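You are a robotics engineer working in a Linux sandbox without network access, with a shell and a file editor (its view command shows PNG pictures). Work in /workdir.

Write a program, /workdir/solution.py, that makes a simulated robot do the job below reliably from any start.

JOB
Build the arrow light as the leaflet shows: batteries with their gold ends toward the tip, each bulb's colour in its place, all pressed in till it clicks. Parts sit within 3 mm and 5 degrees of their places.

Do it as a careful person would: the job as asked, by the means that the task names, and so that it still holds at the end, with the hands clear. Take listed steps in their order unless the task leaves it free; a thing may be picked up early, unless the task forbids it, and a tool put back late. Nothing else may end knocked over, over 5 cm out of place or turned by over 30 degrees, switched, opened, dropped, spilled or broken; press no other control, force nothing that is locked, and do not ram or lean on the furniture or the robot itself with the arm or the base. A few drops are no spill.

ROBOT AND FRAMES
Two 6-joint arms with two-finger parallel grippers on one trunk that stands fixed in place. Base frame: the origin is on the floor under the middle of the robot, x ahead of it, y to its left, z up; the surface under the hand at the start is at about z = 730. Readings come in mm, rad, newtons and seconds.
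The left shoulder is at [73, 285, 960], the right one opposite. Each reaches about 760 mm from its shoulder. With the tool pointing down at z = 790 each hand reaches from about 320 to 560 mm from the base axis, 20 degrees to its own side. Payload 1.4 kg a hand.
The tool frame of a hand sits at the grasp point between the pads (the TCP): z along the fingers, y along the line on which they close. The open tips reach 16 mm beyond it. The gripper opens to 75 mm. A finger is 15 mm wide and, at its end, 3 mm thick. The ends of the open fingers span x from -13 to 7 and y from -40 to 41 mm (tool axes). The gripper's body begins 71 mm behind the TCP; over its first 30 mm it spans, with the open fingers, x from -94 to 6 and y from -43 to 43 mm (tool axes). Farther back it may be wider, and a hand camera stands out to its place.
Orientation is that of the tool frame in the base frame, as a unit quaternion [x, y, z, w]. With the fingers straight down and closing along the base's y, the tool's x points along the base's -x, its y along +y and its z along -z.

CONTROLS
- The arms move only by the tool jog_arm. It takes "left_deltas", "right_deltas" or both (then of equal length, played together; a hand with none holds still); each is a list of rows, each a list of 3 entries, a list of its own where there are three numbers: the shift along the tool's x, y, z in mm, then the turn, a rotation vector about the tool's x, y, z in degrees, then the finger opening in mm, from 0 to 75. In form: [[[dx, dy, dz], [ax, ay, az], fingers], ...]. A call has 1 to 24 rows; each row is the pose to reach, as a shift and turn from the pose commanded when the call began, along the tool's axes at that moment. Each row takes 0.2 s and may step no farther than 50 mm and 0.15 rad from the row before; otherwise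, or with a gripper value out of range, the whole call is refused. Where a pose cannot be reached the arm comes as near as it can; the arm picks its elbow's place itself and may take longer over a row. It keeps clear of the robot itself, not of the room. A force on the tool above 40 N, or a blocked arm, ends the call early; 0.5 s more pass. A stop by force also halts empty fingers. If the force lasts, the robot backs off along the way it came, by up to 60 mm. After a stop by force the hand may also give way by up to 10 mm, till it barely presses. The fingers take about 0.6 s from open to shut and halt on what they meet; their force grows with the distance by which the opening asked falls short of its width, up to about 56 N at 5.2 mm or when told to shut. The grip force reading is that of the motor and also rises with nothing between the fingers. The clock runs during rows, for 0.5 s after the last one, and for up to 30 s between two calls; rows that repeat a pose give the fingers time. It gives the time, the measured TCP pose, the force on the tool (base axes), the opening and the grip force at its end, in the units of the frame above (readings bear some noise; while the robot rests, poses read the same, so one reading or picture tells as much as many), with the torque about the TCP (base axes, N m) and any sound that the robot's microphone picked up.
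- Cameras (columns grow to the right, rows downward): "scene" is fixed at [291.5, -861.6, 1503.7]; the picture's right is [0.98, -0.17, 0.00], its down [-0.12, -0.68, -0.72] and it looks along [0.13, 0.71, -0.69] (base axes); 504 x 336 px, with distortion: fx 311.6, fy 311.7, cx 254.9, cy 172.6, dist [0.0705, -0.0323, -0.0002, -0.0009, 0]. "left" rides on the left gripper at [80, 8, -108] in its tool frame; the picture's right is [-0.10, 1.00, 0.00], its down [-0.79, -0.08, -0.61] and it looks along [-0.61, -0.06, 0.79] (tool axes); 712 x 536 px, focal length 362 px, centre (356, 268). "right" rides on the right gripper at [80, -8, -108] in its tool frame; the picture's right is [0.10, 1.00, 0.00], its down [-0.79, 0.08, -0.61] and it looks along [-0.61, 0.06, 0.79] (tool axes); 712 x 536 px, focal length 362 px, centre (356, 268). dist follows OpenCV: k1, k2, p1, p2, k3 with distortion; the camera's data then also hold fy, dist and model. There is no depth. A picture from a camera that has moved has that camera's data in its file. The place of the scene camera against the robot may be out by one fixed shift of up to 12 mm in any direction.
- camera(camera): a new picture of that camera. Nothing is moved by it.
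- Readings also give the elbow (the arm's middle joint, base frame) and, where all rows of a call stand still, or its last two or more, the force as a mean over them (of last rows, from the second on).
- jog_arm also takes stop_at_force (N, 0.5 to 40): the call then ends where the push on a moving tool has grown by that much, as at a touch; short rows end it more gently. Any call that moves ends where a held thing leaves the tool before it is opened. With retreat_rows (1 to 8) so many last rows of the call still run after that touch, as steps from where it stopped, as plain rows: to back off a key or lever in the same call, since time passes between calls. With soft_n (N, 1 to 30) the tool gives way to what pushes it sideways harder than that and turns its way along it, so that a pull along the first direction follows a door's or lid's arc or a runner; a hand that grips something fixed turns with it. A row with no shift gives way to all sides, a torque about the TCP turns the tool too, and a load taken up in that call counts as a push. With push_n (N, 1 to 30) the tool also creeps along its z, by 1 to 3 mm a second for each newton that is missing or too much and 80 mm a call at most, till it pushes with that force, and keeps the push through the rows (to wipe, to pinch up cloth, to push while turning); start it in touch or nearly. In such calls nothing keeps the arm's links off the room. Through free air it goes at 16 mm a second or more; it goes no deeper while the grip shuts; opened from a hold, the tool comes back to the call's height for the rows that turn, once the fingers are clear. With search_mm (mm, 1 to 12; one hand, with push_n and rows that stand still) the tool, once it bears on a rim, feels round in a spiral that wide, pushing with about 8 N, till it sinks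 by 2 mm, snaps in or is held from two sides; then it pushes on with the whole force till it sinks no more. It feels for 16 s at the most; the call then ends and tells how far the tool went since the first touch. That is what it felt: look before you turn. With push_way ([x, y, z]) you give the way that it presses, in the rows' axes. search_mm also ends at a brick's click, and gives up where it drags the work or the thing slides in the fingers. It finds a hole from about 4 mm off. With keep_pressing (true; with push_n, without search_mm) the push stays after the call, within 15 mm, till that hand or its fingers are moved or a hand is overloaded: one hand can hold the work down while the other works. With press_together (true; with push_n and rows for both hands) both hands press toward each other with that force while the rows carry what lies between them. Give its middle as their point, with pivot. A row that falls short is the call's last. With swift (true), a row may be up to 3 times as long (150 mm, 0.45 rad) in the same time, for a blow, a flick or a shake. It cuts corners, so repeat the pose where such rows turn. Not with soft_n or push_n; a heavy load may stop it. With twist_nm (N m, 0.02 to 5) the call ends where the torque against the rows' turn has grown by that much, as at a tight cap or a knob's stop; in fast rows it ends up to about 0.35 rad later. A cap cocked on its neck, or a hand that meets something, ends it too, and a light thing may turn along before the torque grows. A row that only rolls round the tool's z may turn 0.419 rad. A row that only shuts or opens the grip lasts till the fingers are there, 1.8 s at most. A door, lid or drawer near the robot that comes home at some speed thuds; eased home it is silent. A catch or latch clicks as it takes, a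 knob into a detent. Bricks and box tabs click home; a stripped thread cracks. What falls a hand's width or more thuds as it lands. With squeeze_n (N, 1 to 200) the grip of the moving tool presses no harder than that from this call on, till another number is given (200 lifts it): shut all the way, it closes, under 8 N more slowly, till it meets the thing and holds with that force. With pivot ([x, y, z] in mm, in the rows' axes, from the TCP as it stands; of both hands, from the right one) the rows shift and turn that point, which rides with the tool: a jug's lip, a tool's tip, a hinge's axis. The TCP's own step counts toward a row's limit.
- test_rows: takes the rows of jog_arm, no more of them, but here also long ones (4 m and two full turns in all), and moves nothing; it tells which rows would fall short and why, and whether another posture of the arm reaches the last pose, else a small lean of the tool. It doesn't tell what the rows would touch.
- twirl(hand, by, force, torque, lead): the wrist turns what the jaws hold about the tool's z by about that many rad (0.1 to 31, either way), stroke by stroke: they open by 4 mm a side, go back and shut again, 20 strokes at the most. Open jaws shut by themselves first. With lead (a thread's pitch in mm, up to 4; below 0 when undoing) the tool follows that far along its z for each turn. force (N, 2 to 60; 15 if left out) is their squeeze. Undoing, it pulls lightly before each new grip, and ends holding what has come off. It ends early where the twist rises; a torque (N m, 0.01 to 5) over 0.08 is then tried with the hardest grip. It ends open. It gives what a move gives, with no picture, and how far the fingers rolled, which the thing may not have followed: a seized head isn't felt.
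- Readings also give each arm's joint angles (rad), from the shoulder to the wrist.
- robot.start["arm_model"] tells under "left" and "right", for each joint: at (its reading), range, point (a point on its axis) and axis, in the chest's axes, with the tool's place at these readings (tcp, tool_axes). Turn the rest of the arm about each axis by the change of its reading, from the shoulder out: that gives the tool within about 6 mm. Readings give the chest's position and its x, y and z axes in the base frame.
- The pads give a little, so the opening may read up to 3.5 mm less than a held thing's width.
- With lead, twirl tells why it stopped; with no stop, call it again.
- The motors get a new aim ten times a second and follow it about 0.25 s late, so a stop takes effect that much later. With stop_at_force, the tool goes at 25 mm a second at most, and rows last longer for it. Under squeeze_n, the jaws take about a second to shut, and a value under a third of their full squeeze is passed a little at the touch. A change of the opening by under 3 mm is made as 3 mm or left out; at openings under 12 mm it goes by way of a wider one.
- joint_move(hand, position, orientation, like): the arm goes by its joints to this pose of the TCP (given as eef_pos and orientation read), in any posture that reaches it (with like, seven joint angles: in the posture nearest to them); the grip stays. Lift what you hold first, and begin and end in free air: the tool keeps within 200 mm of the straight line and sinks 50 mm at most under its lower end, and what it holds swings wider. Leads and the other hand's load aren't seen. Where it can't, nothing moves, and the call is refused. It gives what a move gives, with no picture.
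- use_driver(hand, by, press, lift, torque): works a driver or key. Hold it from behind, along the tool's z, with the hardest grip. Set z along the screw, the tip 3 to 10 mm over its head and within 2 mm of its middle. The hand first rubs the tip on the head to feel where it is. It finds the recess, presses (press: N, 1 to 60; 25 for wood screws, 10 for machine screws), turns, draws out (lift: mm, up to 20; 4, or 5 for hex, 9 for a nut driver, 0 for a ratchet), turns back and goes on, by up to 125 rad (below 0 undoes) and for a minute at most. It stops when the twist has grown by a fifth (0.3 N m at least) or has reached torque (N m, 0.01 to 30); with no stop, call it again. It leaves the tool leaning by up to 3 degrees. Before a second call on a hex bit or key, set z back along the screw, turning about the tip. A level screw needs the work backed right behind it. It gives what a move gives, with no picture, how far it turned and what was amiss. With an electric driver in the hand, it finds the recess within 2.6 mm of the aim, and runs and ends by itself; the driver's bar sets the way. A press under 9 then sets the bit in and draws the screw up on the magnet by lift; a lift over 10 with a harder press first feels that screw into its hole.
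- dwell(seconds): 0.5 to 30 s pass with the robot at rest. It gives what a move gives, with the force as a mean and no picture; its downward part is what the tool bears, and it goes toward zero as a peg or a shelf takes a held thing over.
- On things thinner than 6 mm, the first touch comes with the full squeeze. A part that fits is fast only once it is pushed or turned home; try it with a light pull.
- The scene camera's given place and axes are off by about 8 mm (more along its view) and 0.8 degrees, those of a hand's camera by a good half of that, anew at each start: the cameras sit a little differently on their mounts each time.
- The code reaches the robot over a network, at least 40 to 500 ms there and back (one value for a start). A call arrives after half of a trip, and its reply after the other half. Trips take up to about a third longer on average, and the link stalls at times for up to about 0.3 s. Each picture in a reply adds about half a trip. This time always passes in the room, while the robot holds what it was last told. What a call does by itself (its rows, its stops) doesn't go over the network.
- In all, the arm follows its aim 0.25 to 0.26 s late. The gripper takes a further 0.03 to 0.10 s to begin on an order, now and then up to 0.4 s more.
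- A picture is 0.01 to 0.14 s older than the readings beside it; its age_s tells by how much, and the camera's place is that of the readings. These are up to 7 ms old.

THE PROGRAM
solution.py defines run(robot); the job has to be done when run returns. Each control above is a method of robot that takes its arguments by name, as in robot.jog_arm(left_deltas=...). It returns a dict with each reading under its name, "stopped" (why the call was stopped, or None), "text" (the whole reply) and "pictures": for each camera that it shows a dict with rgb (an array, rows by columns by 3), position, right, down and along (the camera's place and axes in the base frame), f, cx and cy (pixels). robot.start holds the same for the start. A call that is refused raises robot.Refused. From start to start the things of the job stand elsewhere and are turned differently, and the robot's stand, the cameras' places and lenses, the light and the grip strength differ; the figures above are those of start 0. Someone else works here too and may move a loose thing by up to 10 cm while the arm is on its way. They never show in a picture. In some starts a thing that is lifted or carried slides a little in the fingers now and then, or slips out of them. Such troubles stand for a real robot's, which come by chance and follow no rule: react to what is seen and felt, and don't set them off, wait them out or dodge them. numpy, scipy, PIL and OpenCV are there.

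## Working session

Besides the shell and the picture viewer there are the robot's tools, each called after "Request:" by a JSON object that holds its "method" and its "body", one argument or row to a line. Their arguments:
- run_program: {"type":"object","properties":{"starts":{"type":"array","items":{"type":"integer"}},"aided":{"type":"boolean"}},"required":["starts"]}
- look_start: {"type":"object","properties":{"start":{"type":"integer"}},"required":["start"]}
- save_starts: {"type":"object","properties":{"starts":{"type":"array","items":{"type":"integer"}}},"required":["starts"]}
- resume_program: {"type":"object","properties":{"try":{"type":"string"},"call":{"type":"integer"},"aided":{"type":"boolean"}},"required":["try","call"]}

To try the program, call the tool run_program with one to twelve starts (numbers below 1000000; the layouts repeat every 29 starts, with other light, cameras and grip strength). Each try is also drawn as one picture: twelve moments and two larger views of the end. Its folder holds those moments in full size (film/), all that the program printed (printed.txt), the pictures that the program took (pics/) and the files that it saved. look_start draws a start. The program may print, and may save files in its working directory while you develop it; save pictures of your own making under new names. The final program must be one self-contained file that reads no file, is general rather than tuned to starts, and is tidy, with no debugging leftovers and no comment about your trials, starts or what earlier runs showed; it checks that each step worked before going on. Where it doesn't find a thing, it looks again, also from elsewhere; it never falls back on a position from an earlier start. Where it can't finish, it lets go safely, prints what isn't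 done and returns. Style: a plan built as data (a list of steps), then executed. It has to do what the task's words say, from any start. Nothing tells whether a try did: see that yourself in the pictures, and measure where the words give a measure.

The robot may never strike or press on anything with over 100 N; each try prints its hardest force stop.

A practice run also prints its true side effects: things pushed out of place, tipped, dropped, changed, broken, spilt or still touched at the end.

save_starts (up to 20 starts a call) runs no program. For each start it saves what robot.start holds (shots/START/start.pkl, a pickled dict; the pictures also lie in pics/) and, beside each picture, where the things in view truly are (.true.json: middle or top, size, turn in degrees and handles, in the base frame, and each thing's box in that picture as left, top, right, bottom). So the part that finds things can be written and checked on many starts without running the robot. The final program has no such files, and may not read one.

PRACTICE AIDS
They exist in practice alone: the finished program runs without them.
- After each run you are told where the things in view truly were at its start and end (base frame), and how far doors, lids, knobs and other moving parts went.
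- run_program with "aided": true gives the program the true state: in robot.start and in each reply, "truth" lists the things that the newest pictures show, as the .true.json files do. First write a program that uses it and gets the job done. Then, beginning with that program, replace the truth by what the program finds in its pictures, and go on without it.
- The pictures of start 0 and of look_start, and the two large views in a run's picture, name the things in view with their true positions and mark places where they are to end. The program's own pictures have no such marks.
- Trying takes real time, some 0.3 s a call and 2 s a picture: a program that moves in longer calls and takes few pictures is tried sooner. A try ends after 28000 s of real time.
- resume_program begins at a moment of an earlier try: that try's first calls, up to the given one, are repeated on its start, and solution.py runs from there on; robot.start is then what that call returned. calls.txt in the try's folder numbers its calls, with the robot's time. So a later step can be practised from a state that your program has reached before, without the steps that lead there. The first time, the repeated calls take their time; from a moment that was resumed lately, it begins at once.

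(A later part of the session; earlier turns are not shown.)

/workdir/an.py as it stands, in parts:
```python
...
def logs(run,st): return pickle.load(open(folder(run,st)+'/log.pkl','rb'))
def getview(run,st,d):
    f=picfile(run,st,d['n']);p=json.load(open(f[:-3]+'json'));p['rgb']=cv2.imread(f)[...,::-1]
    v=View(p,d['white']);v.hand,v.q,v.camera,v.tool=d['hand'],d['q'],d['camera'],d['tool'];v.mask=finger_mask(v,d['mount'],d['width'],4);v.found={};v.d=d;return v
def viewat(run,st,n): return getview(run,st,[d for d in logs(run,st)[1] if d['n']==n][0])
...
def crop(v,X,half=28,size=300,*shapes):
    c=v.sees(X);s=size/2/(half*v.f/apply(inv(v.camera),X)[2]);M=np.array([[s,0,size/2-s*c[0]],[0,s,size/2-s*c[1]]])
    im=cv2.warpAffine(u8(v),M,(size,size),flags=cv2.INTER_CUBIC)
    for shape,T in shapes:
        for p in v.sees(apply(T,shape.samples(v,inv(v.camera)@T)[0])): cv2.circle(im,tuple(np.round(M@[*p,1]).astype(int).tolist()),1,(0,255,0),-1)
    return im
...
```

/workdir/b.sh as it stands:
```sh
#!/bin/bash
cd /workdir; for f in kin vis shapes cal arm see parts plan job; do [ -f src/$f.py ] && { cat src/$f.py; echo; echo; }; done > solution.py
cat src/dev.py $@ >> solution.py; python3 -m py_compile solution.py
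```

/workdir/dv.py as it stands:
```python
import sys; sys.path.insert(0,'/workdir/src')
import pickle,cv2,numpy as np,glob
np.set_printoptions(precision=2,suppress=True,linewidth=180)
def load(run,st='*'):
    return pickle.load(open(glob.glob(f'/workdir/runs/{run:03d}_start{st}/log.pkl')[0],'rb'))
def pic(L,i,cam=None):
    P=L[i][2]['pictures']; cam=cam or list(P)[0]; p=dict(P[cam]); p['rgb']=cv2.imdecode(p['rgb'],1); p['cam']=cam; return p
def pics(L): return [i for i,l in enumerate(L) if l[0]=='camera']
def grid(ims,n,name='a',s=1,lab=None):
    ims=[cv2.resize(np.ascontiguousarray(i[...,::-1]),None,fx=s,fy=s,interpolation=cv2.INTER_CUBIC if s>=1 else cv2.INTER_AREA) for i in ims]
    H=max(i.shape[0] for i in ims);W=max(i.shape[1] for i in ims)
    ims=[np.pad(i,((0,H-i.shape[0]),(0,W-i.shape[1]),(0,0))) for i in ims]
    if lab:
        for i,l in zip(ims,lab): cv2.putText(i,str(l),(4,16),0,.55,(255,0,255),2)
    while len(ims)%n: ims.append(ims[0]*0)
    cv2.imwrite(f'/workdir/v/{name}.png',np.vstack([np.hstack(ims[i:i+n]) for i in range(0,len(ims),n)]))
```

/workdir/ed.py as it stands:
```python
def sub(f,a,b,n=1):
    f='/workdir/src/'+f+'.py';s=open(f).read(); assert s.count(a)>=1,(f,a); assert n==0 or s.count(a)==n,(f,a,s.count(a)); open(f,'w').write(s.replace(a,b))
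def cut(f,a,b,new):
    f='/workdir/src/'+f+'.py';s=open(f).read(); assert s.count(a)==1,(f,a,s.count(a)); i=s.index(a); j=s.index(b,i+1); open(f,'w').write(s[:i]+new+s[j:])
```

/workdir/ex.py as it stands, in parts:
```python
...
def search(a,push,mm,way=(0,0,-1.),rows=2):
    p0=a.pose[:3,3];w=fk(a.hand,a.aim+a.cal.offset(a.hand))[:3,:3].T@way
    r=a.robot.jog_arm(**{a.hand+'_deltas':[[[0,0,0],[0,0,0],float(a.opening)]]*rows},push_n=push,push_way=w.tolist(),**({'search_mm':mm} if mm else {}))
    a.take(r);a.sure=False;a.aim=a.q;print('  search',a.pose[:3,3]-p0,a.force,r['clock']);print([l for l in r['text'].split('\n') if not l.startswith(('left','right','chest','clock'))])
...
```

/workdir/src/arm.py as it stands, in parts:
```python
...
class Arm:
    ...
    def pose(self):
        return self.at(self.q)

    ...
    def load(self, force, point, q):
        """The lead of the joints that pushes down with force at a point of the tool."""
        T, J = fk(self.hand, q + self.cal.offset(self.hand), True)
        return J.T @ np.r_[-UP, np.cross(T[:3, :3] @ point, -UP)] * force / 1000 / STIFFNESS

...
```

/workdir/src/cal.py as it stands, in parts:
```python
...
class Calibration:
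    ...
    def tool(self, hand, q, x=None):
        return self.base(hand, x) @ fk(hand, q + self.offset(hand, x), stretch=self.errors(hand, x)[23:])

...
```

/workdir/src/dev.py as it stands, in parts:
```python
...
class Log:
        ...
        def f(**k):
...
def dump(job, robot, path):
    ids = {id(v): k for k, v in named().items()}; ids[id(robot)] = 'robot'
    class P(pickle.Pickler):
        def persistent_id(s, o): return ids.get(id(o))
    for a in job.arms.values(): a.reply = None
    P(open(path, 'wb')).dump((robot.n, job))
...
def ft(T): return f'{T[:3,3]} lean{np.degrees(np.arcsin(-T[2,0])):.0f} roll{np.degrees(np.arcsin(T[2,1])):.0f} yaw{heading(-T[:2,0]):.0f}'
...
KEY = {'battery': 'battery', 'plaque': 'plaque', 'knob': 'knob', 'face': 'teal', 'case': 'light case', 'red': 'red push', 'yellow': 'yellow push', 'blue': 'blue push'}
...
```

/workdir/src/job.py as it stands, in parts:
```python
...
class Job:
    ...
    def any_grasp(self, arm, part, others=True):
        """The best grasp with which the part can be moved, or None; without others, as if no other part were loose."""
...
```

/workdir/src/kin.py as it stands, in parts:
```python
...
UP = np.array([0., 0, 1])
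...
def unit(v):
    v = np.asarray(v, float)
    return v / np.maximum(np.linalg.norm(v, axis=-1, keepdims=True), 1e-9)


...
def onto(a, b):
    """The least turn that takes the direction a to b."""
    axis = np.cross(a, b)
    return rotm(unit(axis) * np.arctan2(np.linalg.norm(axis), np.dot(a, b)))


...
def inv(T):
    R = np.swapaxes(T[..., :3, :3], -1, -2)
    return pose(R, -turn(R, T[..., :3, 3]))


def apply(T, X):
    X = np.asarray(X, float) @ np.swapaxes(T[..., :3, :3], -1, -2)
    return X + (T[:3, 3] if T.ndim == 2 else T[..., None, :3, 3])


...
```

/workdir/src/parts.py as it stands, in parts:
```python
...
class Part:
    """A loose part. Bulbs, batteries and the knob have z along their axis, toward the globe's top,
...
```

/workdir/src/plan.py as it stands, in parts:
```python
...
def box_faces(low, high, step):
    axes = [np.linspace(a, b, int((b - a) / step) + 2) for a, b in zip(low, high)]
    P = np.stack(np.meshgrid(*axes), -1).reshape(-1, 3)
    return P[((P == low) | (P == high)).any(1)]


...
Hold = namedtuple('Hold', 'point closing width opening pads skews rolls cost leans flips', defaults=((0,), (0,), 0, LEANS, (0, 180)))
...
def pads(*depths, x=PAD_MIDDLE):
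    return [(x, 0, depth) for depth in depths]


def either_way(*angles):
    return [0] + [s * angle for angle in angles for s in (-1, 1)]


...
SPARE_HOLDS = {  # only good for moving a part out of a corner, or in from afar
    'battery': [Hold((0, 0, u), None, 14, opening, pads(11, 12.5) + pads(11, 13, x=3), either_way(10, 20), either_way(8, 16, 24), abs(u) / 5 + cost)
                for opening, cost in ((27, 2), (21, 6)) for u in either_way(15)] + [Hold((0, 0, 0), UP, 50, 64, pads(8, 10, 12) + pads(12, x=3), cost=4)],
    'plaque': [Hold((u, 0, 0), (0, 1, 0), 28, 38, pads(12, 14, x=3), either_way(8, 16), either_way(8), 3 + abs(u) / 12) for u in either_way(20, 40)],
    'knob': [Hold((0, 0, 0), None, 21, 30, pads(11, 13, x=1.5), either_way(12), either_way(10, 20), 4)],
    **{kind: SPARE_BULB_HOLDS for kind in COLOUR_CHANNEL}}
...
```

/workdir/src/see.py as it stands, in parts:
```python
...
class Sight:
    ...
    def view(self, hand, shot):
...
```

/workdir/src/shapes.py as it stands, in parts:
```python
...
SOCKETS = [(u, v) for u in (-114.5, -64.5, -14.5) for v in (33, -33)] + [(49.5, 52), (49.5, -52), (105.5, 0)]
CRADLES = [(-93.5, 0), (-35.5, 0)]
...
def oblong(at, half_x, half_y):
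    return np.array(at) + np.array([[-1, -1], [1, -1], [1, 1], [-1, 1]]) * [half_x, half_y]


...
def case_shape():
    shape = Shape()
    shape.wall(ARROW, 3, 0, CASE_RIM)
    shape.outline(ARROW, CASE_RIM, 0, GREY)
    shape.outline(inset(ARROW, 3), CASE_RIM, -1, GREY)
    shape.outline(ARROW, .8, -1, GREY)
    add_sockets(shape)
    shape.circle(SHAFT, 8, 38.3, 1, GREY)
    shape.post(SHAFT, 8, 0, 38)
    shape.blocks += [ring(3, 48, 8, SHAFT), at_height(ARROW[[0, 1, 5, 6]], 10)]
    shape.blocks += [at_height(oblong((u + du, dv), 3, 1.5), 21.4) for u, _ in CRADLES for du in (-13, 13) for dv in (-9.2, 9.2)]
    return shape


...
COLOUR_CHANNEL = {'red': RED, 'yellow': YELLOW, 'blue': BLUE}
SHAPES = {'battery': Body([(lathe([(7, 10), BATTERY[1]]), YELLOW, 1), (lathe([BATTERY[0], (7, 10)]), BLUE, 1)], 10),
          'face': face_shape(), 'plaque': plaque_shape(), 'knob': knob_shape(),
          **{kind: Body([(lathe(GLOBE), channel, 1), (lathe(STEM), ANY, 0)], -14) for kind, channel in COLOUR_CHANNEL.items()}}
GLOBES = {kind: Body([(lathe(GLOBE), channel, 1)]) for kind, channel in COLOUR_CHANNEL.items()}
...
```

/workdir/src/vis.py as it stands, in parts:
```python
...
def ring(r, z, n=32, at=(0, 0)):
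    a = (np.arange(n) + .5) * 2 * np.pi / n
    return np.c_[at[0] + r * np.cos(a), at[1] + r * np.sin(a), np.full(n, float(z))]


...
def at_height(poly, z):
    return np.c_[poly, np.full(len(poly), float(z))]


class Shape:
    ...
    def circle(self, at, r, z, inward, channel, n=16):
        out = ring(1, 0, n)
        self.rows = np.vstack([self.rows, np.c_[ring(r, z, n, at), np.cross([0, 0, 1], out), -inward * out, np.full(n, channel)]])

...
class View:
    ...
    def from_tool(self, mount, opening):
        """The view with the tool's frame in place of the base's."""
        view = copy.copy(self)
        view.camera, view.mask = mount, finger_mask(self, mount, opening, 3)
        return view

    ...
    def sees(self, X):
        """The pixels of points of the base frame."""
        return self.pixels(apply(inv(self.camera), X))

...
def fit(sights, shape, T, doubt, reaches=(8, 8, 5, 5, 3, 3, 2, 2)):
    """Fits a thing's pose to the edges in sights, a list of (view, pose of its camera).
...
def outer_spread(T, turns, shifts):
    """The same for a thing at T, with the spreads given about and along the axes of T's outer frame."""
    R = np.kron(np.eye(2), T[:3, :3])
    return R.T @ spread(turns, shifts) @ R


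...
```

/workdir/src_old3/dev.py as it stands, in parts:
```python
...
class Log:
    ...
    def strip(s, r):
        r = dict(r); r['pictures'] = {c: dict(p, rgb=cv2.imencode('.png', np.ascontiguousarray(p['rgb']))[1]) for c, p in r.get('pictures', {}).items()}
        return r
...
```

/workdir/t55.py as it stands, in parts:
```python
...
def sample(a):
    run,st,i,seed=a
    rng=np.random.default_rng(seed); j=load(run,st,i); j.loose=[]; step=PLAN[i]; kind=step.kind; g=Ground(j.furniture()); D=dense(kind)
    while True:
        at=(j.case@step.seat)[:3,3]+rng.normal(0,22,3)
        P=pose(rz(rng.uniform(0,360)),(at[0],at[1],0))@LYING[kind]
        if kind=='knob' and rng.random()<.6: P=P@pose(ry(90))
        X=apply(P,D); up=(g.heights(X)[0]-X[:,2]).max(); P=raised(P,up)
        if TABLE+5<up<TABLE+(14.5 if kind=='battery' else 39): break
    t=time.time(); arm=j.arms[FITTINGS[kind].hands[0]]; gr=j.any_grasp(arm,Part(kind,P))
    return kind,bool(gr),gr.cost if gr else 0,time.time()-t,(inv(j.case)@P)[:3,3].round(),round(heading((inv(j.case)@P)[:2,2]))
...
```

```bash
cd /workdir && cat > t53.py <<'E'
exec(open('an.py').read())
ims=[]
for n in (74,141,144,147):
    if n==74: continue
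    v=viewat(36,55,n); C=v.d['things']['case']; X=apply(C,(-75,0,15)); half,size=75,740
    im=crop(v,X,half,size); im=(255*(im/255.)**.7).astype(np.uint8)
    c=v.sees(X);s=size/2/(half*v.f/apply(inv(v.camera),X)[2]);M=np.array([[s,0,size/2-s*c[0]],[0,s,size/2-s*c[1]]])
    def dots(P,col):
        for p in v.sees(apply(C,P)): cv2.circle(im,tuple(np.round(M@[*p,1]).astype(int).tolist()),1,col,-1)
    for at in SOCKETS[:6]: dots(ring(9.5,3,32,at),(0,255,0)); dots(ring(9.5,10,32,at),(255,0,0))
    for u,_ in CRADLES:
        dots(box_faces((u-20,-5,14),(u+20,5,14),3),(0,255,255))
        for du in (-13,13):
            for dv in (-9.2,9.2): dots(at_height(oblong((u+du,dv),3,1.5),21.4),(255,255,0))
        for du in (-26,26): dots(box_faces((u+du,-5,28),(u+du,5,28),2),(255,0,255))
    ims.append(im)
grid([ims[0],ims[2]],2)
E
python3 t53.py
```

```text
(no output)
```

View /workdir/v/a.png

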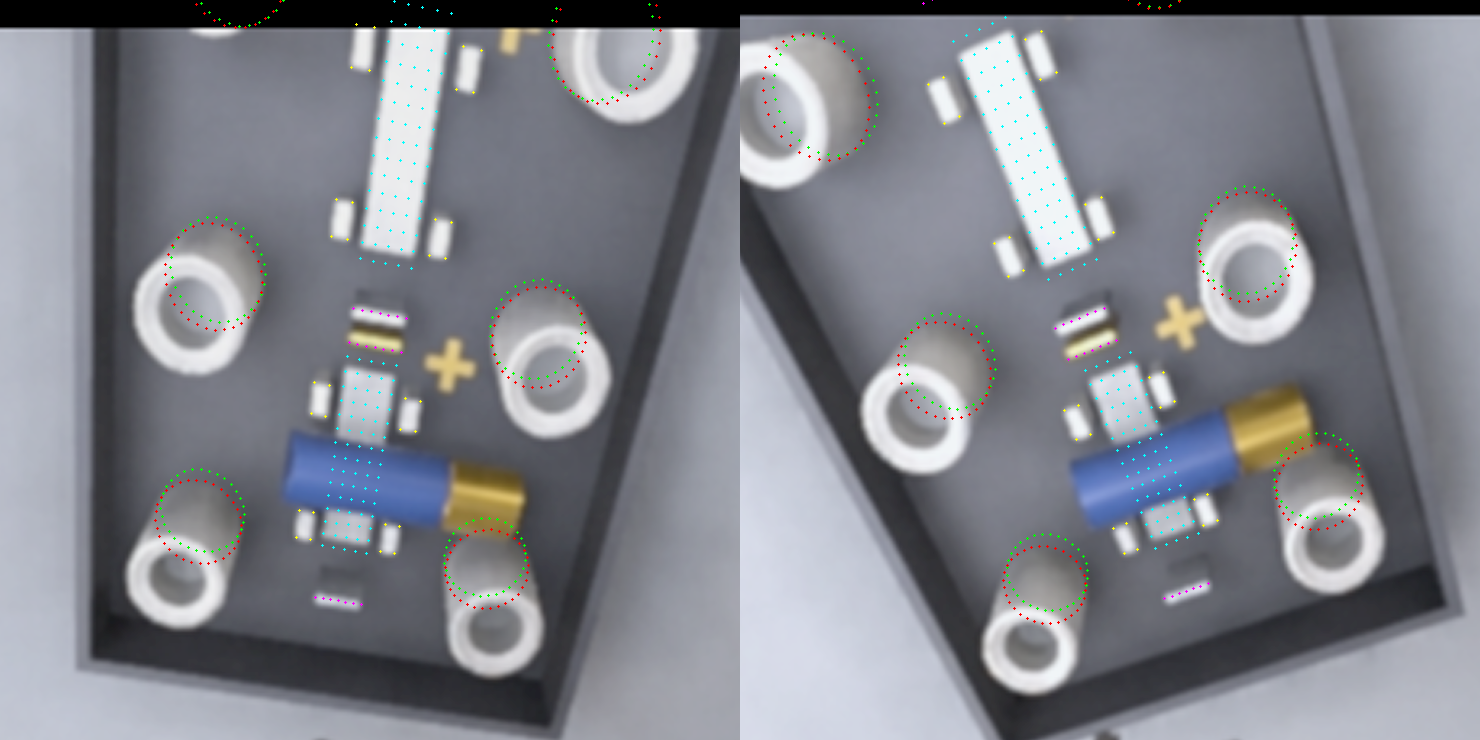

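```bash
cd /workdir && cat > e.py <<'E'
exec(open('ed.py').read())
sub('shapes','''    shape.blocks += [at_height(oblong((u + du, dv), 3, 1.5), 21.4) for u, _ in CRADLES for du in (-13, 13) for dv in (-9.2, 9.2)]
''','''    for u, _ in CRADLES:  # the bed, the end contacts and the clips
        shape.blocks += [at_height(oblong((u, 0), 18, 4.5), 14)] + [at_height(oblong((u + du, 0), .7, 4.5), 28) for du in (-26.5, 26.5)]
        shape.blocks += [at_height(oblong((u + du, dv), 3, 1.5), 21.4) for du in (-13, 13) for dv in (-9.2, 9.2)]
''')
E
python3 e.py; ./b.sh; cat > t56.py <<'E'
exec(open('t55.py').read().split("if __name__")[0])
base=list(SPARE_HOLDS['battery'])
def variant(k):
    H=list(base)
    if k>=1: H+=[Hold((0,0,u),None,14,19,pads(12,13.5)+pads(13.5,x=3),either_way(12),either_way(8,16),8+abs(u)/5) for u in either_way(5,10,15,20)]
    if k>=2: H+=[Hold((0,0,0),UP,50,57,pads(10,13)+pads(13,x=3),either_way(8),either_way(8,16),cost=7)]
    SPARE_HOLDS['battery']=H
def go(a):
    variant(a[0]); return sample(a[1])
if __name__=='__main__':
  for k in (0,1,2):
    jobs=[(k,(run,st,i,s*100+st+i)) for s in range(6) for run,st in ((36,31),(36,34),(36,51)) for i in (1,2)]
    R=Pool(2).map(go,jobs,1)
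    print(k,np.mean([r[1] for r in R]).round(2),len(R),'time',np.mean([r[3] for r in R]).round(1),np.max([r[3] for r in R]).round(1),[(r[4].tolist(),r[5]) for r in R if not r[1]][:12],flush=True)
E
time python3 t56.py
```

```text
0 0.97 36 time 2.1 6.1 [([-95.0, 6.0, 21.0], 94)]
1 1.0 36 time 2.3 4.4 []
2 1.0 36 time 2.4 5.2 []
real	2m8.515s
user	3m56.961s
sys	0m1.696s
```

```bash
cd /workdir && sed -i 's/^    t=time.time(); arm=/    P=nudge(P,[0,0,0,0,0,0]); P[:3,3]+=np.r_[rng.normal(0,1.2,2),-rng.uniform(0,3.5 if up>TABLE+12 else 1.5)]\n    t=time.time(); arm=/' t55.py && cat > t56.py <<'E'
exec(open('t55.py').read().split("if __name__")[0])
base=list(SPARE_HOLDS['battery'])
def variant(k):
    H=list(base)
    if k==1: H+=[Hold((0,0,u),None,14,19,pads(12,13.5)+pads(13.5,x=3),either_way(12),either_way(8,16),8+abs(u)/5) for u in either_way(5,10,15,20)]
    if k==2: H+=[Hold((0,0,u),None,14,19,pads(13.5)+pads(13.5,x=3),either_way(12),either_way(12),8+abs(u)/5) for u in either_way(4,8,12,16,20)]
    SPARE_HOLDS['battery']=H
def go(a):
    variant(a[0]); return sample(a[1])
if __name__=='__main__':
  j=load(36,55,1);j.loose=[]
  for k in (0,1,2):
    variant(k)
    for p,ax in (([287.2,68,748.7],[-.57,-.82,.09]),([287.1,67.7,748.8],[-.56,-.82,.11])):
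        g=j.any_grasp(j.arms['right'],Part('battery',pose(onto(UP,unit(ax)),p))); print(g and (ft(g.tool),g.hold[:4],g.cost))
    jobs=[(k,(run,st,i,s*100+st+i)) for s in range(8) for run,st in ((36,31),(36,34),(36,51)) for i in (1,2)]
    R=Pool(2).map(go,jobs,1)
    print(k,np.mean([r[1] for r in R]).round(2),len(R),'time',np.mean([r[3] for r in R]).round(1),np.max([r[3] for r in R]).round(1),[(r[4].tolist(),r[5]) for r in R if not r[1]][:12],flush=True)
E
time python3 t56.py
```

```text
None
None
0 0.58 48 time 2.9 6.3 [([-94.0, 16.0, 18.0], 69), ([-90.0, 13.0, 18.0], -103), ([-93.0, -14.0, 19.0], -94), ([-92.0, 15.0, 19.0], -95), ([-92.0, -16.0, 18.0], -73), ([-40.0, 23.0, 19.0], -67), ([-96.0, 5.0, 20.0], 94), ([-89.0, -16.0, 18.0], 109), ([-92.0, 23.0, 18.0], -99), ([-34.0, 20.0, 21.0], -94), ([-92.0, 21.0, 18.0], 81), ([-94.0, -13.0, 18.0], -92)]
('[285.31  61.34 762.52] lean0 roll8 yaw67', ((0, 0, 5), None, 14, 19), np.float64(19.980123456790125))
('[286.98  60.33 762.33] lean0 roll16 yaw68', ((0, 0, 5), None, 14, 19), np.float64(22.350493827160495))
1 0.9 48 time 3.3 6.5 [([-90.0, 13.0, 18.0], -103), ([-93.0, -14.0, 19.0], -94), ([-34.0, 4.0, 18.0], -84), ([-87.0, -21.0, 19.0], -72), ([-34.0, 15.0, 19.0], 91)]
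('[285.95  62.06 762.83] lean5 roll12 yaw67', ((0, 0, 8), None, 14, 19), np.float64(23.342191840277778))
('[285.91  61.77 763.1 ] lean5 roll12 yaw68', ((0, 0, 8), None, 14, 19), np.float64(23.342191840277778))
2 0.94 48 time 2.8 7.5 [([-92.0, 21.0, 18.0], 81), ([-94.0, -13.0, 18.0], -92), ([-87.0, -21.0, 19.0], -72)]
real	3m59.108s
user	7m17.673s
sys	0m2.208s
```

```bash
cd /workdir && cat > t57.py <<'E'
exec(open('an.py').read())
from multiprocessing import Pool
import re
kind=sys.argv[1]; kinds={'bulb':COLOUR_CHANNEL}.get(kind,[kind])
def variantfit(view,kind,G,sx,sz,anchor=None):
    swing = 8 if kind in GLOBES or kind == 'knob' else 2
    T,share,hits,_=fit([(view, view.camera)], SHAPES[kind], G, outer_spread(G, [swing, .8 if kind in GLOBES else 3, swing], [sx, .7, sz]),(10, 8, 6, 5, 4, 3, 2, 2))
    return T if share>.45 and hits>20 else G
V={'now':(1.5,1.5,1.5,1.5),'fixx':(1.5,1.5,.03,1.5),'z.5/fixx':(1.5,.4,.03,1.5),'.5.5/fixx':(.5,.5,.03,1.5),'.25/fixx':(.25,.25,.03,1.5),'prior x':(.03,1.5,.03,1.5),'.2':(1.5,1.5,.15,1.5)}
def one(a):
    run,st=a;out=[];G=None;L=logs(run,st)[1]
    for i,d in enumerate(L):
        if not d['held'] or d['held'][0] not in kinds: G=None; continue
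        k=d['held'][0]; first=G is None
        if first: G={n:d['held'][1] for n in V};cnt=0
        if d['width']>30: continue
        v=getview(run,st,d); w=v.from_tool(d['mount'],d['width']); cnt+=1
        for n,(a1,a2,b1,b2) in V.items(): G[n]=variantfit(w,k,G[n],*((a1,a2) if first else (b1,b2)))
        if 'case' in d['found'] and d['truth'] and np.linalg.norm((v.tool[:3,3]-d['things']['case'][:3,3])[:2])<140:
            ct=[t for t in d['truth'] if 'light case' in t['name']]; 
            if not ct: continue
            C=d['things']['case']; ce=apply(C,(0,0,24))-ct[0]['centre']
            c=[t for t in d['truth'] if KEY[k] in t['name']]
            if not c: continue
            row=[]
            for n in V:
                X=apply(v.tool@G[n],(0,0,-9*(k in GLOBES))); t=min(c,key=lambda t:np.linalg.norm(X-t['centre'])); e=X-t['centre']-ce
                row.append((e@unit(v.tool[:3,0]*[1,1,0]),e[2]))
            if np.abs(row).max()<9: out.append((run,st,d['n'],cnt,row))
    return out
if __name__=='__main__':
    A=[(int(f[5:8]),int(f.split('start')[1])) for f in sorted(glob.glob('runs/03[346]_start*'))][::int(sys.argv[2])]
    R=sum(Pool(2).map(one,A,1),[]); pickle.dump(R,open('t57.pkl','wb'))
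    E=np.array([r[4] for r in R]);c=np.array([r[3] for r in R])
    np.set_printoptions(precision=2)
    for i,n in enumerate(V):
        print(f'{n:10s}',*[f'| {m.sum()} mean {E[m,i].mean(0)} sd {E[m,i].std(0)} >1.5: {(np.abs(E[m,i,0])>1.5).mean():.2f}' for m in (c==2,c==3,c>3)])
E
time python3 t57.py battery 1
```

```text
now        | 88 mean [-0.6  -0.45] sd [1.25 1.01] >1.5: 0.18 | 87 mean [-0.47 -0.22] sd [1.59 1.21] >1.5: 0.30 | 158 mean [-0.1   0.37] sd [1.94 1.68] >1.5: 0.44
fixx       | 88 mean [-0.83 -0.84] sd [1.22 1.03] >1.5: 0.22 | 87 mean [-0.87 -0.76] sd [1.28 1.2 ] >1.5: 0.28 | 158 mean [-1.04 -0.77] sd [1.2  1.19] >1.5: 0.32
z.5/fixx   | 88 mean [-0.9  -1.07] sd [1.24 0.98] >1.5: 0.27 | 87 mean [-0.94 -0.99] sd [1.28 1.19] >1.5: 0.30 | 158 mean [-1.14 -0.95] sd [1.14 1.12] >1.5: 0.32
.5.5/fixx  | 88 mean [-0.9  -1.07] sd [1.34 1.04] >1.5: 0.27 | 87 mean [-0.96 -0.98] sd [1.41 1.23] >1.5: 0.32 | 158 mean [-1.12 -0.93] sd [1.44 1.2 ] >1.5: 0.35
.25/fixx   | 88 mean [-0.87 -1.14] sd [1.47 1.27] >1.5: 0.28 | 87 mean [-0.92 -1.07] sd [1.55 1.39] >1.5: 0.32 | 158 mean [-1.07 -1.  ] sd [1.6  1.38] >1.5: 0.34
prior x    | 88 mean [-0.89 -1.06] sd [1.61 1.79] >1.5: 0.39 | 87 mean [-0.94 -1.12] sd [1.68 1.85] >1.5: 0.39 | 158 mean [-1.09 -1.01] sd [1.75 2.  ] >1.5: 0.42
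.2         | 88 mean [-0.82 -0.82] sd [1.22 1.03] >1.5: 0.22 | 87 mean [-0.85 -0.74] sd [1.28 1.19] >1.5: 0.25 | 158 mean [-1.   -0.69] sd [1.22 1.17] >1.5: 0.32
real	0m21.170s
user	0m38.875s
sys	0m1.288s
```

```bash
cd /workdir && python3 t57.py plaque 1; python3 t57.py knob 1; python3 t57.py bulb 3; cat > t58.py <<'E'
import re,glob,numpy as np,collections
S=collections.defaultdict(list)
for f in sorted(glob.glob('runs/03[346]_start*/trace.txt')):
    step=None;n=0
    for l in open(f).read().split('\n')+['======== 99 end cpu']:
        if '========' in l:
            if n: S[kind].append((n,f[5:-10],step))
            n=0;step=l.split('======== ')[1].split(' cpu')[0];kind=step.split()[1] if 'bulb' not in step else 'bulb'
        if ' miss ' in l: n+=1
for k,v in S.items(): print(k,np.bincount([a[0] for a in v])[1:],sorted(v)[-5:])
E
python3 t58.py
```

```text
now        | 38 mean [-0.43  0.24] sd [1.03 1.  ] >1.5: 0.16 | 38 mean [-0.32  0.54] sd [1.06 0.96] >1.5: 0.13 | 97 mean [0.15 0.39] sd [1.51 1.74] >1.5: 0.26
fixx       | 38 mean [-0.88 -0.3 ] sd [0.94 0.95] >1.5: 0.24 | 38 mean [-0.92 -0.19] sd [0.95 0.9 ] >1.5: 0.26 | 97 mean [-0.62 -0.53] sd [1.25 1.26] >1.5: 0.20
z.5/fixx   | 38 mean [-1.13 -0.57] sd [1.04 1.01] >1.5: 0.26 | 38 mean [-1.16 -0.46] sd [1.03 0.97] >1.5: 0.26 | 97 mean [-0.92 -0.88] sd [1.42 1.24] >1.5: 0.27
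.5.5/fixx  | 38 mean [-0.96 -0.39] sd [0.94 0.97] >1.5: 0.24 | 38 mean [-0.99 -0.27] sd [0.94 0.92] >1.5: 0.29 | 97 mean [-0.67 -0.6 ] sd [1.3  1.29] >1.5: 0.23
.25/fixx   | 38 mean [-0.94 -0.37] sd [0.96 0.99] >1.5: 0.18 | 38 mean [-0.97 -0.26] sd [0.95 0.93] >1.5: 0.29 | 97 mean [-0.66 -0.59] sd [1.31 1.31] >1.5: 0.24
prior x    | 38 mean [-0.67 -0.05] sd [1.13 1.33] >1.5: 0.26 | 38 mean [-0.71  0.06] sd [1.15 1.27] >1.5: 0.26 | 97 mean [-0.33 -0.22] sd [1.39 1.64] >1.5: 0.26
.2         | 38 mean [-0.86 -0.28] sd [0.94 0.95] >1.5: 0.21 | 38 mean [-0.9  -0.16] sd [0.95 0.89] >1.5: 0.24 | 97 mean [-0.59 -0.52] sd [1.26 1.25] >1.5: 0.21
now        | 33 mean [0.57 0.61] sd [0.64 0.56] >1.5: 0.12 | 33 mean [0.62 0.58] sd [0.64 0.47] >1.5: 0.09 | 48 mean [0.82 0.59] sd [0.56 0.57] >1.5: 0.10
fixx       | 33 mean [0.49 0.5 ] sd [0.65 0.53] >1.5: 0.09 | 33 mean [0.42 0.32] sd [0.66 0.53] >1.5: 0.03 | 48 mean [0.58 0.29] sd [0.63 0.56] >1.5: 0.10
z.5/fixx   | 33 mean [0.89 1.04] sd [0.68 0.69] >1.5: 0.15 | 33 mean [0.82 0.84] sd [0.65 0.75] >1.5: 0.18 | 48 mean [0.99 0.81] sd [0.72 0.7 ] >1.5: 0.23
.5.5/fixx  | 33 mean [0.74 0.85] sd [0.81 0.7 ] >1.5: 0.15 | 33 mean [0.66 0.62] sd [0.78 0.86] >1.5: 0.12 | 48 mean [0.8  0.62] sd [0.99 0.88] >1.5: 0.29
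.25/fixx   | 33 mean [0.76 0.88] sd [0.98 0.88] >1.5: 0.24 | 33 mean [0.68 0.64] sd [0.95 1.12] >1.5: 0.24 | 48 mean [0.82 0.66] sd [1.26 1.11] >1.5: 0.42
prior x    | 33 mean [0.5  0.55] sd [1.42 1.43] >1.5: 0.36 | 33 mean [0.43 0.3 ] sd [1.4 1.6] >1.5: 0.33 | 48 mean [0.6  0.39] sd [1.72 1.62] >1.5: 0.42
.2         | 33 mean [0.5  0.51] sd [0.65 0.54] >1.5: 0.09 | 33 mean [0.44 0.35] sd [0.66 0.52] >1.5: 0.03 | 48 mean [0.62 0.34] sd [0.61 0.54] >1.5: 0.10
now        | 98 mean [-1.01 -0.25] sd [1.35 0.8 ] >1.5: 0.29 | 97 mean [-1.06 -0.36] sd [1.34 0.82] >1.5: 0.33 | 98 mean [-1.7  -0.11] sd [1.93 0.78] >1.5: 0.53
fixx       | 98 mean [-1.62 -0.47] sd [1.34 0.83] >1.5: 0.46 | 97 mean [-1.76 -0.55] sd [1.26 0.82] >1.5: 0.58 | 98 mean [-2.97 -0.36] sd [1.67 0.84] >1.5: 0.78
z.5/fixx   | 98 mean [-1.66 -0.48] sd [1.41 0.81] >1.5: 0.54 | 97 mean [-1.78 -0.56] sd [1.34 0.84] >1.5: 0.64 | 98 mean [-2.97 -0.37] sd [1.74 0.8 ] >1.5: 0.78
.5.5/fixx  | 98 mean [-1.81 -0.52] sd [1.39 0.81] >1.5: 0.59 | 97 mean [-1.94 -0.59] sd [1.32 0.84] >1.5: 0.64 | 98 mean [-3.21 -0.41] sd [1.63 0.8 ] >1.5: 0.85
.25/fixx   | 98 mean [-2.08 -0.52] sd [1.64 0.99] >1.5: 0.64 | 97 mean [-2.22 -0.59] sd [1.56 0.97] >1.5: 0.68 | 98 mean [-3.42 -0.5 ] sd [1.77 0.93] >1.5: 0.84
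prior x    | 98 mean [-2.38 -0.8 ] sd [2.42 1.26] >1.5: 0.61 | 97 mean [-2.51 -0.83] sd [2.33 1.2 ] >1.5: 0.65 | 98 mean [-3.34 -0.48] sd [2.   1.01] >1.5: 0.79
.2         | 98 mean [-1.59 -0.46] sd [1.34 0.82] >1.5: 0.46 | 97 mean [-1.72 -0.53] sd [1.26 0.82] >1.5: 0.55 | 98 mean [-2.78 -0.34] sd [1.62 0.84] >1.5: 0.76
battery [31 14  7  4  2  3  3  0  0  1  0  1  2  1] [(10, '034_start16', '1 battery at the tail'), (12, '034_start9', '2 battery in the middle'), (13, '033_start20', '2 battery in the middle'), (13, '036_start55', '1 battery at the tail'), (14, '036_start31', '1 battery at the tail')]
face [5 6 5 6 4 2 0 2 0 0 1 1 0 0 0 1] [(8, '034_start22', '3 face'), (8, '036_start51', '3 face'), (11, '033_start1', '3 face'), (12, '036_start53', '3 face'), (16, '033_start3', '3 face')]
knob [13  5  8  3  3  1] [(4, '036_start53', '4 knob'), (5, '033_start1', '4 knob'), (5, '033_start10', '4 knob'), (5, '034_start10', '4 knob'), (6, '034_start4', '4 knob')]
plaque [10 11  2  0  1  5  1  0  0  0  1  0  0  0  0  0  0  0  1  0  1] [(6, '036_start45', '5 plaque'), (7, '034_start12', '5 plaque'), (11, '036_start53', '5 plaque'), (19, '033_start19', '5 plaque'), (21, '036_start38', '5 plaque')]
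bulb [212  51  17   1   1   3   0   1   0   0   0   0   1   0   0   0   0   0
   1] [(6, '033_start3', '12 blue bulb at the tail'), (6, '034_start22', '8 red bulb on the wing'), (8, '034_start18', '12 blue bulb at the tail'), (13, '034_start16', '6 red bulb at the tail'), (19, '033_start0', '13 blue bulb at the neck')]
```

```bash
cd /workdir && cat > t59.py <<'E'
import re,sys,glob,numpy as np
num=r'-?\d+\.?\d*(?:e-?\d+)?'
np.set_printoptions(precision=1,suppress=True,linewidth=150)
def show(run,st,word):
    step=None;cur=[]
    for l in open(f'runs/{run:03d}_start{st}/trace.txt'):
        if '========' in l: step=l.split('======== ')[1].split(' cpu')[0]
        if not step or word not in step: continue
        if 'FAILED' in l or 'close_on r' in l or 'close_on l' in l: print('  ',l[:60].strip(), l.split('tool')[-1][:50].strip() if 'close_on' in l else '')
        if ' look ' in l and 'err' in l:
            yaw=float(re.search(r'\((.*?)\)',l).group(1).split(',')[2]); ce=np.array(re.findall(num,l.split('err[')[1].split(']')[0]),float)
        if ' feel ' in l:
            fe=np.array(re.findall(num,l.split('err[')[1].split(']')[0]),float) if 'err[' in l else np.full(3,np.nan)
            G=np.array(re.findall(num,l.split('[')[1].split(']')[0]),float); dy=l.split('dyaw')[-1].strip() if 'dyaw' in l else ''
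        if re.search(r' lower h',l): h=float(re.search(r'lower h('+num+')',l).group(1)); se='S' if 'True' in l else ''
        if ' miss ' in l:
            m=np.array(re.findall(num,l.split('miss ')[1]),float); a=np.radians(yaw); R=np.array([[np.cos(a),np.sin(a)],[-np.sin(a),np.cos(a)]])
            print(l.split()[0],'miss',np.r_[R@m[:2],m[2]],'felt',h,'turn',np.r_[R@m[3:5],m[5]],'err',np.r_[R@(fe-ce)[:2],fe[2]],dy,'G',G[[0,2]],se)
a=sys.argv[1:]
for i in range(0,len(a),3): print(a[i:i+3]); show(int(a[i]),int(a[i+1]),a[i+2])
E
python3 t59.py 36 38 plaque 33 19 plaque 36 53 plaque
```

```text
['36', '38', 'plaque']
   254   467 close_on right plaque [ 538.7 -429.4  745.9] ax[- [ 538.6 -449.4  755.7] lean0 roll0 yaw90 cost 2.9
266 miss [ 1.6 -2.3  8.5] felt 9.2 turn [ 0.1 -2.4  0. ] err [0.2 0.8 1.5] -0.1 G [-19.9   7.7] 
268 miss [1.7 2.1 8.8] felt 10.4 turn [ 0.2 -2.5 -0. ] err [0.9 0.6 1.8] -0.2 G [-19.6   7.4] 
270 miss [1.5 0.3 3.1] felt 4.8 turn [ 1.1 -2.5 -0.3] err [1.8 1.1 2. ] -0.4 G [-19.7   7.4] 
272 miss [-0.5 -1.6  8.8] felt 10.5 turn [ 1.  -2.6  0.1] err [2.1 1.  1.7] -0.1 G [-19.7   7.4] 
274 miss [-0.8  1.4  8.7] felt 11.1 turn [ 1.  -2.6  0.1] err [1.5 1.2 1.6] -0.2 G [-19.7   7.3] 
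278 miss [-0.7  0.5  7.7] felt 8.6 turn [ 2.9 -0.9 -0.3] err [1.2 0.9 1.7] -0.5 G [-19.9   6.9] S
283 miss [ 0.9 -1.9  9.9] felt 11.7 turn [-0.1 -4.6  0.2] err [0.6 1.1 1.8] 0.0 G [-19.8   6.9] 
285 miss [ 1.4 -2.1 10.1] felt 12.1 turn [ 0.2 -4.5  0.1] err [1.1 1.  2. ] -0.2 G [-19.9   6.9] 
287 miss [-0.1  2.4  9.9] felt 12.3 turn [-0.1 -4.6 -0.1] err [0.5 1.1 1.8] -0.4 G [-19.9   6.9] 
289 miss [-1.7  0.8  9.8] felt 12.0 turn [ 0.5 -4.6 -0.1] err [1.2 1.2 1.7] -0.4 G [-19.9   6.8] 
291 miss [-0.4 -1.9  9.8] felt 12.0 turn [ 0.7 -4.5  0. ] err [0.6 1.  1.7] -0.3 G [-19.9   6.8] 
295 miss [-2.   0.5  9.1] felt 11.1 turn [ 0.4 -3.9  0. ] err [1.  1.1 1.2] -0.4 G [-20.1   6.6] S
300 miss [ 0.2 -1.6  9.9] felt 9.4 turn [ 0.9 -4.6  0.1] err [0.5 0.7 1.7] -0.3 G [-20.    6.5] 
302 miss [ 0.7 -2.1  9.8] felt 11.7 turn [ 0.7 -4.6  0.2] err [0.9 0.4 1.7] -0.3 G [-20.1   6.6] 
304 miss [0.4 1.5 9.9] felt 11.8 turn [ 0.5 -4.6  0.2] err [0.9 0.5 1.8] -0.3 G [-20.    6.4] 
306 miss [0.5 1.6 9.9] felt 12.4 turn [ 0.8 -4.5  0.2] err [0.9 0.4 1.7] -0.3 G [-20.1   6.5] 
   307   587 FAILED the plaque does not go in ['attempt:2348', 
   324   617 close_on right plaque [ 281.9 -289.1  737.4] ax[0 [ 285.9 -308.7  747.3] lean0 roll0 yaw102 cost 2.
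335 miss [ 3.3 -3.9 10.5] felt 12.3 turn [ 0.1 -4.7  0.1] err [1.  0.5 1.4] -0.1 G [-19.1   7.3] 
337 miss [-1.2  3.6 10.2] felt 12.4 turn [ 1.2 -5.   0.1] err [0.4 0.6 2.1] -0.1 G [-19.1   7.3] 
339 miss [-0.8 -2.1 10.1] felt 12.5 turn [ 1.3 -4.9  0.1] err [0.3 0.8 2.1] -0.1 G [-19.1   7.3] 
   340   645 FAILED the plaque does not go in ['attempt:2348', 
   358   681 close_on right plaque [ 278.5 -290.5  737.7] ax[0 [ 275.1 -270.8  747.8] lean0 roll0 yaw-80 cost 2.
368 miss [3.2 1.1 5.6] felt 7.3 turn [-0.6  0.3  0.5] err [ 0.9  0.8 -0.4] 0.3 G [-18.9  10.7] 
371 miss [ 0.6 -0.2 -0.1] felt 1.7 turn [-0.6  0.1 -0.3] err [ 1.4  0.4 -0. ] -0.5 G [-18.9  10.7] 
   541   979 close_on right yellow [ 540.7 -168.8  743.3] ax[0 [ 538.3 -167.   748.9] lean10 roll0 yaw-37 cost 0
   563  1015 close_on right yellow [ 280.6 -290.8  744.3] ax[0 [ 281.5 -292.4  750.4] lean-36 roll0 yaw-61 cost
576 miss [ 0.5 -0.5  0.1] felt 1.2 turn [0.  1.1 0. ] err [-0.   1.2 -0.4]  G [-1.9  4.7] 
   599  1075 close_on right yellow [ 597.1 -300.5  754.5] ax[0 [ 592.6 -303.1  762.1] lean20 roll9 yaw13 cost 7.
   617  1106 close_on right yellow [ 279.9 -290.2  744.4] ax[0 [ 280.2 -292.1  750.4] lean-36 roll0 yaw-79 cost
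629 miss [ 0.6 -1.   0.2] felt 1.3 turn [ 0.3 -0.4  0. ] err [-0.4  0.7 -0.2]  G [-0.2  6.5] 
['33', '19', 'plaque']
   263   466 close_on right plaque [ 594.1 -500.4  748. ] ax[- [ 591.7 -502.5  761.8] lean-21 roll-1 yaw-142 cos
   267   472 FAILED the fingers did not get down round the pla 267   472 FAILED the fingers did not get down rou
   277   492 close_on right plaque [ 595.7 -497.7  746.1] ax[- [ 587.3 -501.5  756.9] lean32 roll2 yaw20 cost 7.
290 miss [-0.2 -2.8  5.6] felt 6.9 turn [-1.2  0.4  0.3] err [-2.3 -0.  -0.4] -0.5 G [-3.5 14.3] 
292 miss [0.5 1.3 5.5] felt 7.8 turn [-0.6  0.4 -0.2] err [-2.9 -0.2 -0.4] 0.1 G [-3.5 14.3] 
294 miss [1.  3.4 5.5] felt 8.1 turn [-0.3  0.4  0.2] err [-2.4  0.5 -0.4] -0.6 G [-3.5 14.3] 
296 miss [0.8 0.6 5.5] felt 7.9 turn [-0.4  0.3  0.1] err [-2.  -0.2 -0.4] -0.7 G [-3.5 14.3] 
298 miss [ 0.8 -0.6  5.5] felt 8.2 turn [-0.4  0.4 -0.1] err [-2.1  0.1 -0.3] -0.9 G [-3.5 14.3] 
302 miss [-0.4 -4.5  5.8] felt 8.5 turn [-0.9  0.7  1.3] err [-2.8  0.1 -0.1] -0.6 G [-3.5 14.3] S
307 miss [ 0.1 -3.5  5.1] felt 5.7 turn [-0.9  0.7  0.2] err [-3.1  0.5 -0.9] -0.7 G [-3.5 14.3] 
309 miss [0.3 2.  5.5] felt 7.5 turn [-0.5  0.5  0.1] err [-2.4  0.  -0.4] -0.9 G [-3.6 14.4] 
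311 miss [0.2 0.6 5.5] felt 7.7 turn [-0.4  0.4 -0. ] err [-2.5  0.1 -0.4] -1.0 G [-3.6 14.4] 
313 miss [0.2 1.9 5.5] felt 8.2 turn [-0.1  0.5 -0. ] err [-2.5  0.  -0.4] -1.0 G [-3.6 14.4] 
315 miss [-1.1 -1.   5.5] felt 7.9 turn [-0.9  0.4 -0.1] err [-2.5 -0.2 -0.4] -1.0 G [-3.4 14.3] 
319 miss [-1.2 -2.8  6. ] felt 8.0 turn [-3.5  0.7  0.5] err [-2.   0.7  0.1] -0.5 G [-3.5 14.3] S
324 miss [-1.  -1.7  5.6] felt 7.5 turn [-0.9  0.3  0. ] err [-2.3  0.7 -0.3] -0.9 G [-3.4 14.3] 
326 miss [-0.2 -0.9  5.6] felt 8.2 turn [-1.1  0.3  0.2] err [-1.6  0.1 -0.3] -0.7 G [-3.3 14.2] 
328 miss [0.3 4.1 5.6] felt 8.0 turn [-0.2  0.3 -0.1] err [-1.7  0.1 -0.3] -1.1 G [-3.4 14.2] 
330 miss [0.3 1.4 5.6] felt 8.0 turn [-0.2  0.4 -0. ] err [-1.7  0.4 -0.4] -1.0 G [-3.5 14.3] 
332 miss [ 0.2 -1.3  5.6] felt 7.3 turn [-0.2  0.4  0.1] err [-2.   0.5 -0.4] -0.9 G [-3.5 14.3] 
336 miss [-0.3 -3.1  6.1] felt 8.5 turn [-3.2  0.9  0.6] err [-2.5  0.4 -0.9] -0.4 G [-3.5 14.4] S
   340   657 FAILED the plaque does not go in ['attempt:2333', 
   358   688 close_on right plaque [ 278.7 -290.3  737.8] ax[- [ 275.4 -310.   747.7] lean0 roll-0 yaw80 cost 2.
370 miss [-0.6 -0.1  0.4] felt 1.9 turn [-0.3 -0.3 -0.2] err [-0.2  0.3  0.4] -1.0 G [-21.1   9.3] 
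   560  1020 close_on right yellow [ 504.  -469.9  752.6] ax[- [ 502.6 -467.8  758.4] lean5 roll0 yaw-55 cost 0.
   584  1065 close_on right yellow [ 278.5 -288.9  744.5] ax[- [ 278.2 -290.8  750.5] lean-36 roll0 yaw-101 cost
598 miss [-0.7  2.2  0.2] felt 2.4 turn [ 0.3 -0.6  0. ] err [-0.4  0.3 -0.3]  G [-0.9  3.8] 
   624  1128 close_on right yellow [ 519.1 -419.7  753. ] ax[0 [ 517.  -418.3  758.8] lean5 roll0 yaw-34 cost 1.
   644  1161 close_on right yellow [ 276.1 -294.5  745.7] ax[0 [ 276.9 -292.8  751.7] lean-36 roll0 yaw63 cost 4
656 miss [-0.4  1.7  0.2] felt 2.7 turn [ 0.1 -1.4  0. ] err [ 0.5  0.1 -0.3]  G [-1.2  3.8] 
['36', '53', 'plaque']
   325   653 close_on right plaque [ 564.3 -454.5  747.2] ax[0 [ 563.3 -472.7  757.5] lean-10 roll0 yaw94 cost 3
335 miss [-5.5 -1.1 10.8] felt 11.8 turn [0.3 5.3 0.1] err [-0.7 -0.2  2.6] 0.0 G [-19.    4.3] 
337 miss [-1.7 -0.8  4.8] felt 6.0 turn [-0.2  4.9  0. ] err [-1.  -0.8  2.8] -0.2 G [-19.3   4.5] 
339 miss [-1.4 -0.4  4.8] felt 5.8 turn [-0.6  5.   0. ] err [-1.2 -1.4  2.8] -0.2 G [-19.4   4.6] 
341 miss [ 2.5  1.9 10.7] felt 11.6 turn [-0.6  5.4 -0.1] err [-1.5 -0.3  2.6] -0.1 G [-19.    4.2] 
343 miss [ 3.2 -0.3 11. ] felt 12.5 turn [-0.   4.6  0.1] err [-2.1 -0.4  3.6] -0.2 G [-18.9   4.1] 
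347 miss [ 2.4 -0.3 10.2] felt 12.1 turn [-0.3  4.8  0.6] err [-0.7 -0.6  3.3] -0.6 G [-19.1   4.2] S
   348   708 FAILED the plaque cannot go in as it is held ['at 
   365   737 close_on right plaque [ 309.9 -248.8  737.2] ax[- [ 313.6 -268.5  747.3] lean0 roll0 yaw101 cost 2.
376 miss [2.4 0.4 7.8] felt 8.9 turn [ 1.2 -0.5  0.9] err [-0.3 -0.3  1.6] -0.6 G [-19.6  11.6] 
378 miss [-1.7 -0.8  7.6] felt 9.6 turn [ 0.1 -0.6 -0.5] err [-0.4 -0.5  1.4] 0.3 G [-19.9  11.9] 
380 miss [-0.5  2.9  7. ] felt 9.3 turn [ 0.5 -0.7 -0.4] err [-0.4 -0.8  0.9] 0.5 G [-20.3  12.3] 
382 miss [-0.8 -2.6  6.6] felt 8.7 turn [ 0.2 -0.7  0.1] err [ 0.1 -1.   0.5] -0.0 G [-20.7  12.8] 
385 miss [ 0.8 -0.1 -0. ] felt 1.6 turn [-0.2 -0.1  0.1] err [ 1.7 -0.9  0.1] 0.0 G [-21.   13.1] 
   572  1092 close_on right yellow [ 579.9 -373.9  751. ] ax[0 [ 576.  -373.6  756. ] lean20 roll0 yaw-4 cost 1.
   594  1134 close_on right yellow [ 260.  -252.6  743.1] ax[- [ 259.6 -250.6  749.1] lean0 roll0 yaw-81 cost 0.
   613  1170 close_on right yellow [ 303.6 -251.1  743.8] ax[- [ 303.3 -250.1  750.1] lean-28 roll0 yaw109 cost
624 miss [-0.8  0.1 -0.1] felt 1.8 turn [-0.8 -0.2  0. ] err [ 0.3 -1.8 -0.5]  G [-2.2  5.7] 
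   648  1226 close_on right yellow [ 295.2 -389.4  742.3] ax[- [ 293.3 -390.   748.3] lean0 roll0 yaw16 cost 1.0
   667  1265 close_on right yellow [ 282.2 -250.   742.7] ax[- [ 282.  -251.9  748.7] lean-36 roll0 yaw-97 cost
684 miss [-1.8  0.5  0.5] felt 2.0 turn [-0.6  1.3  0. ] err [-0.3 -0.4  0. ]  G [-2.2  3.9] 
```

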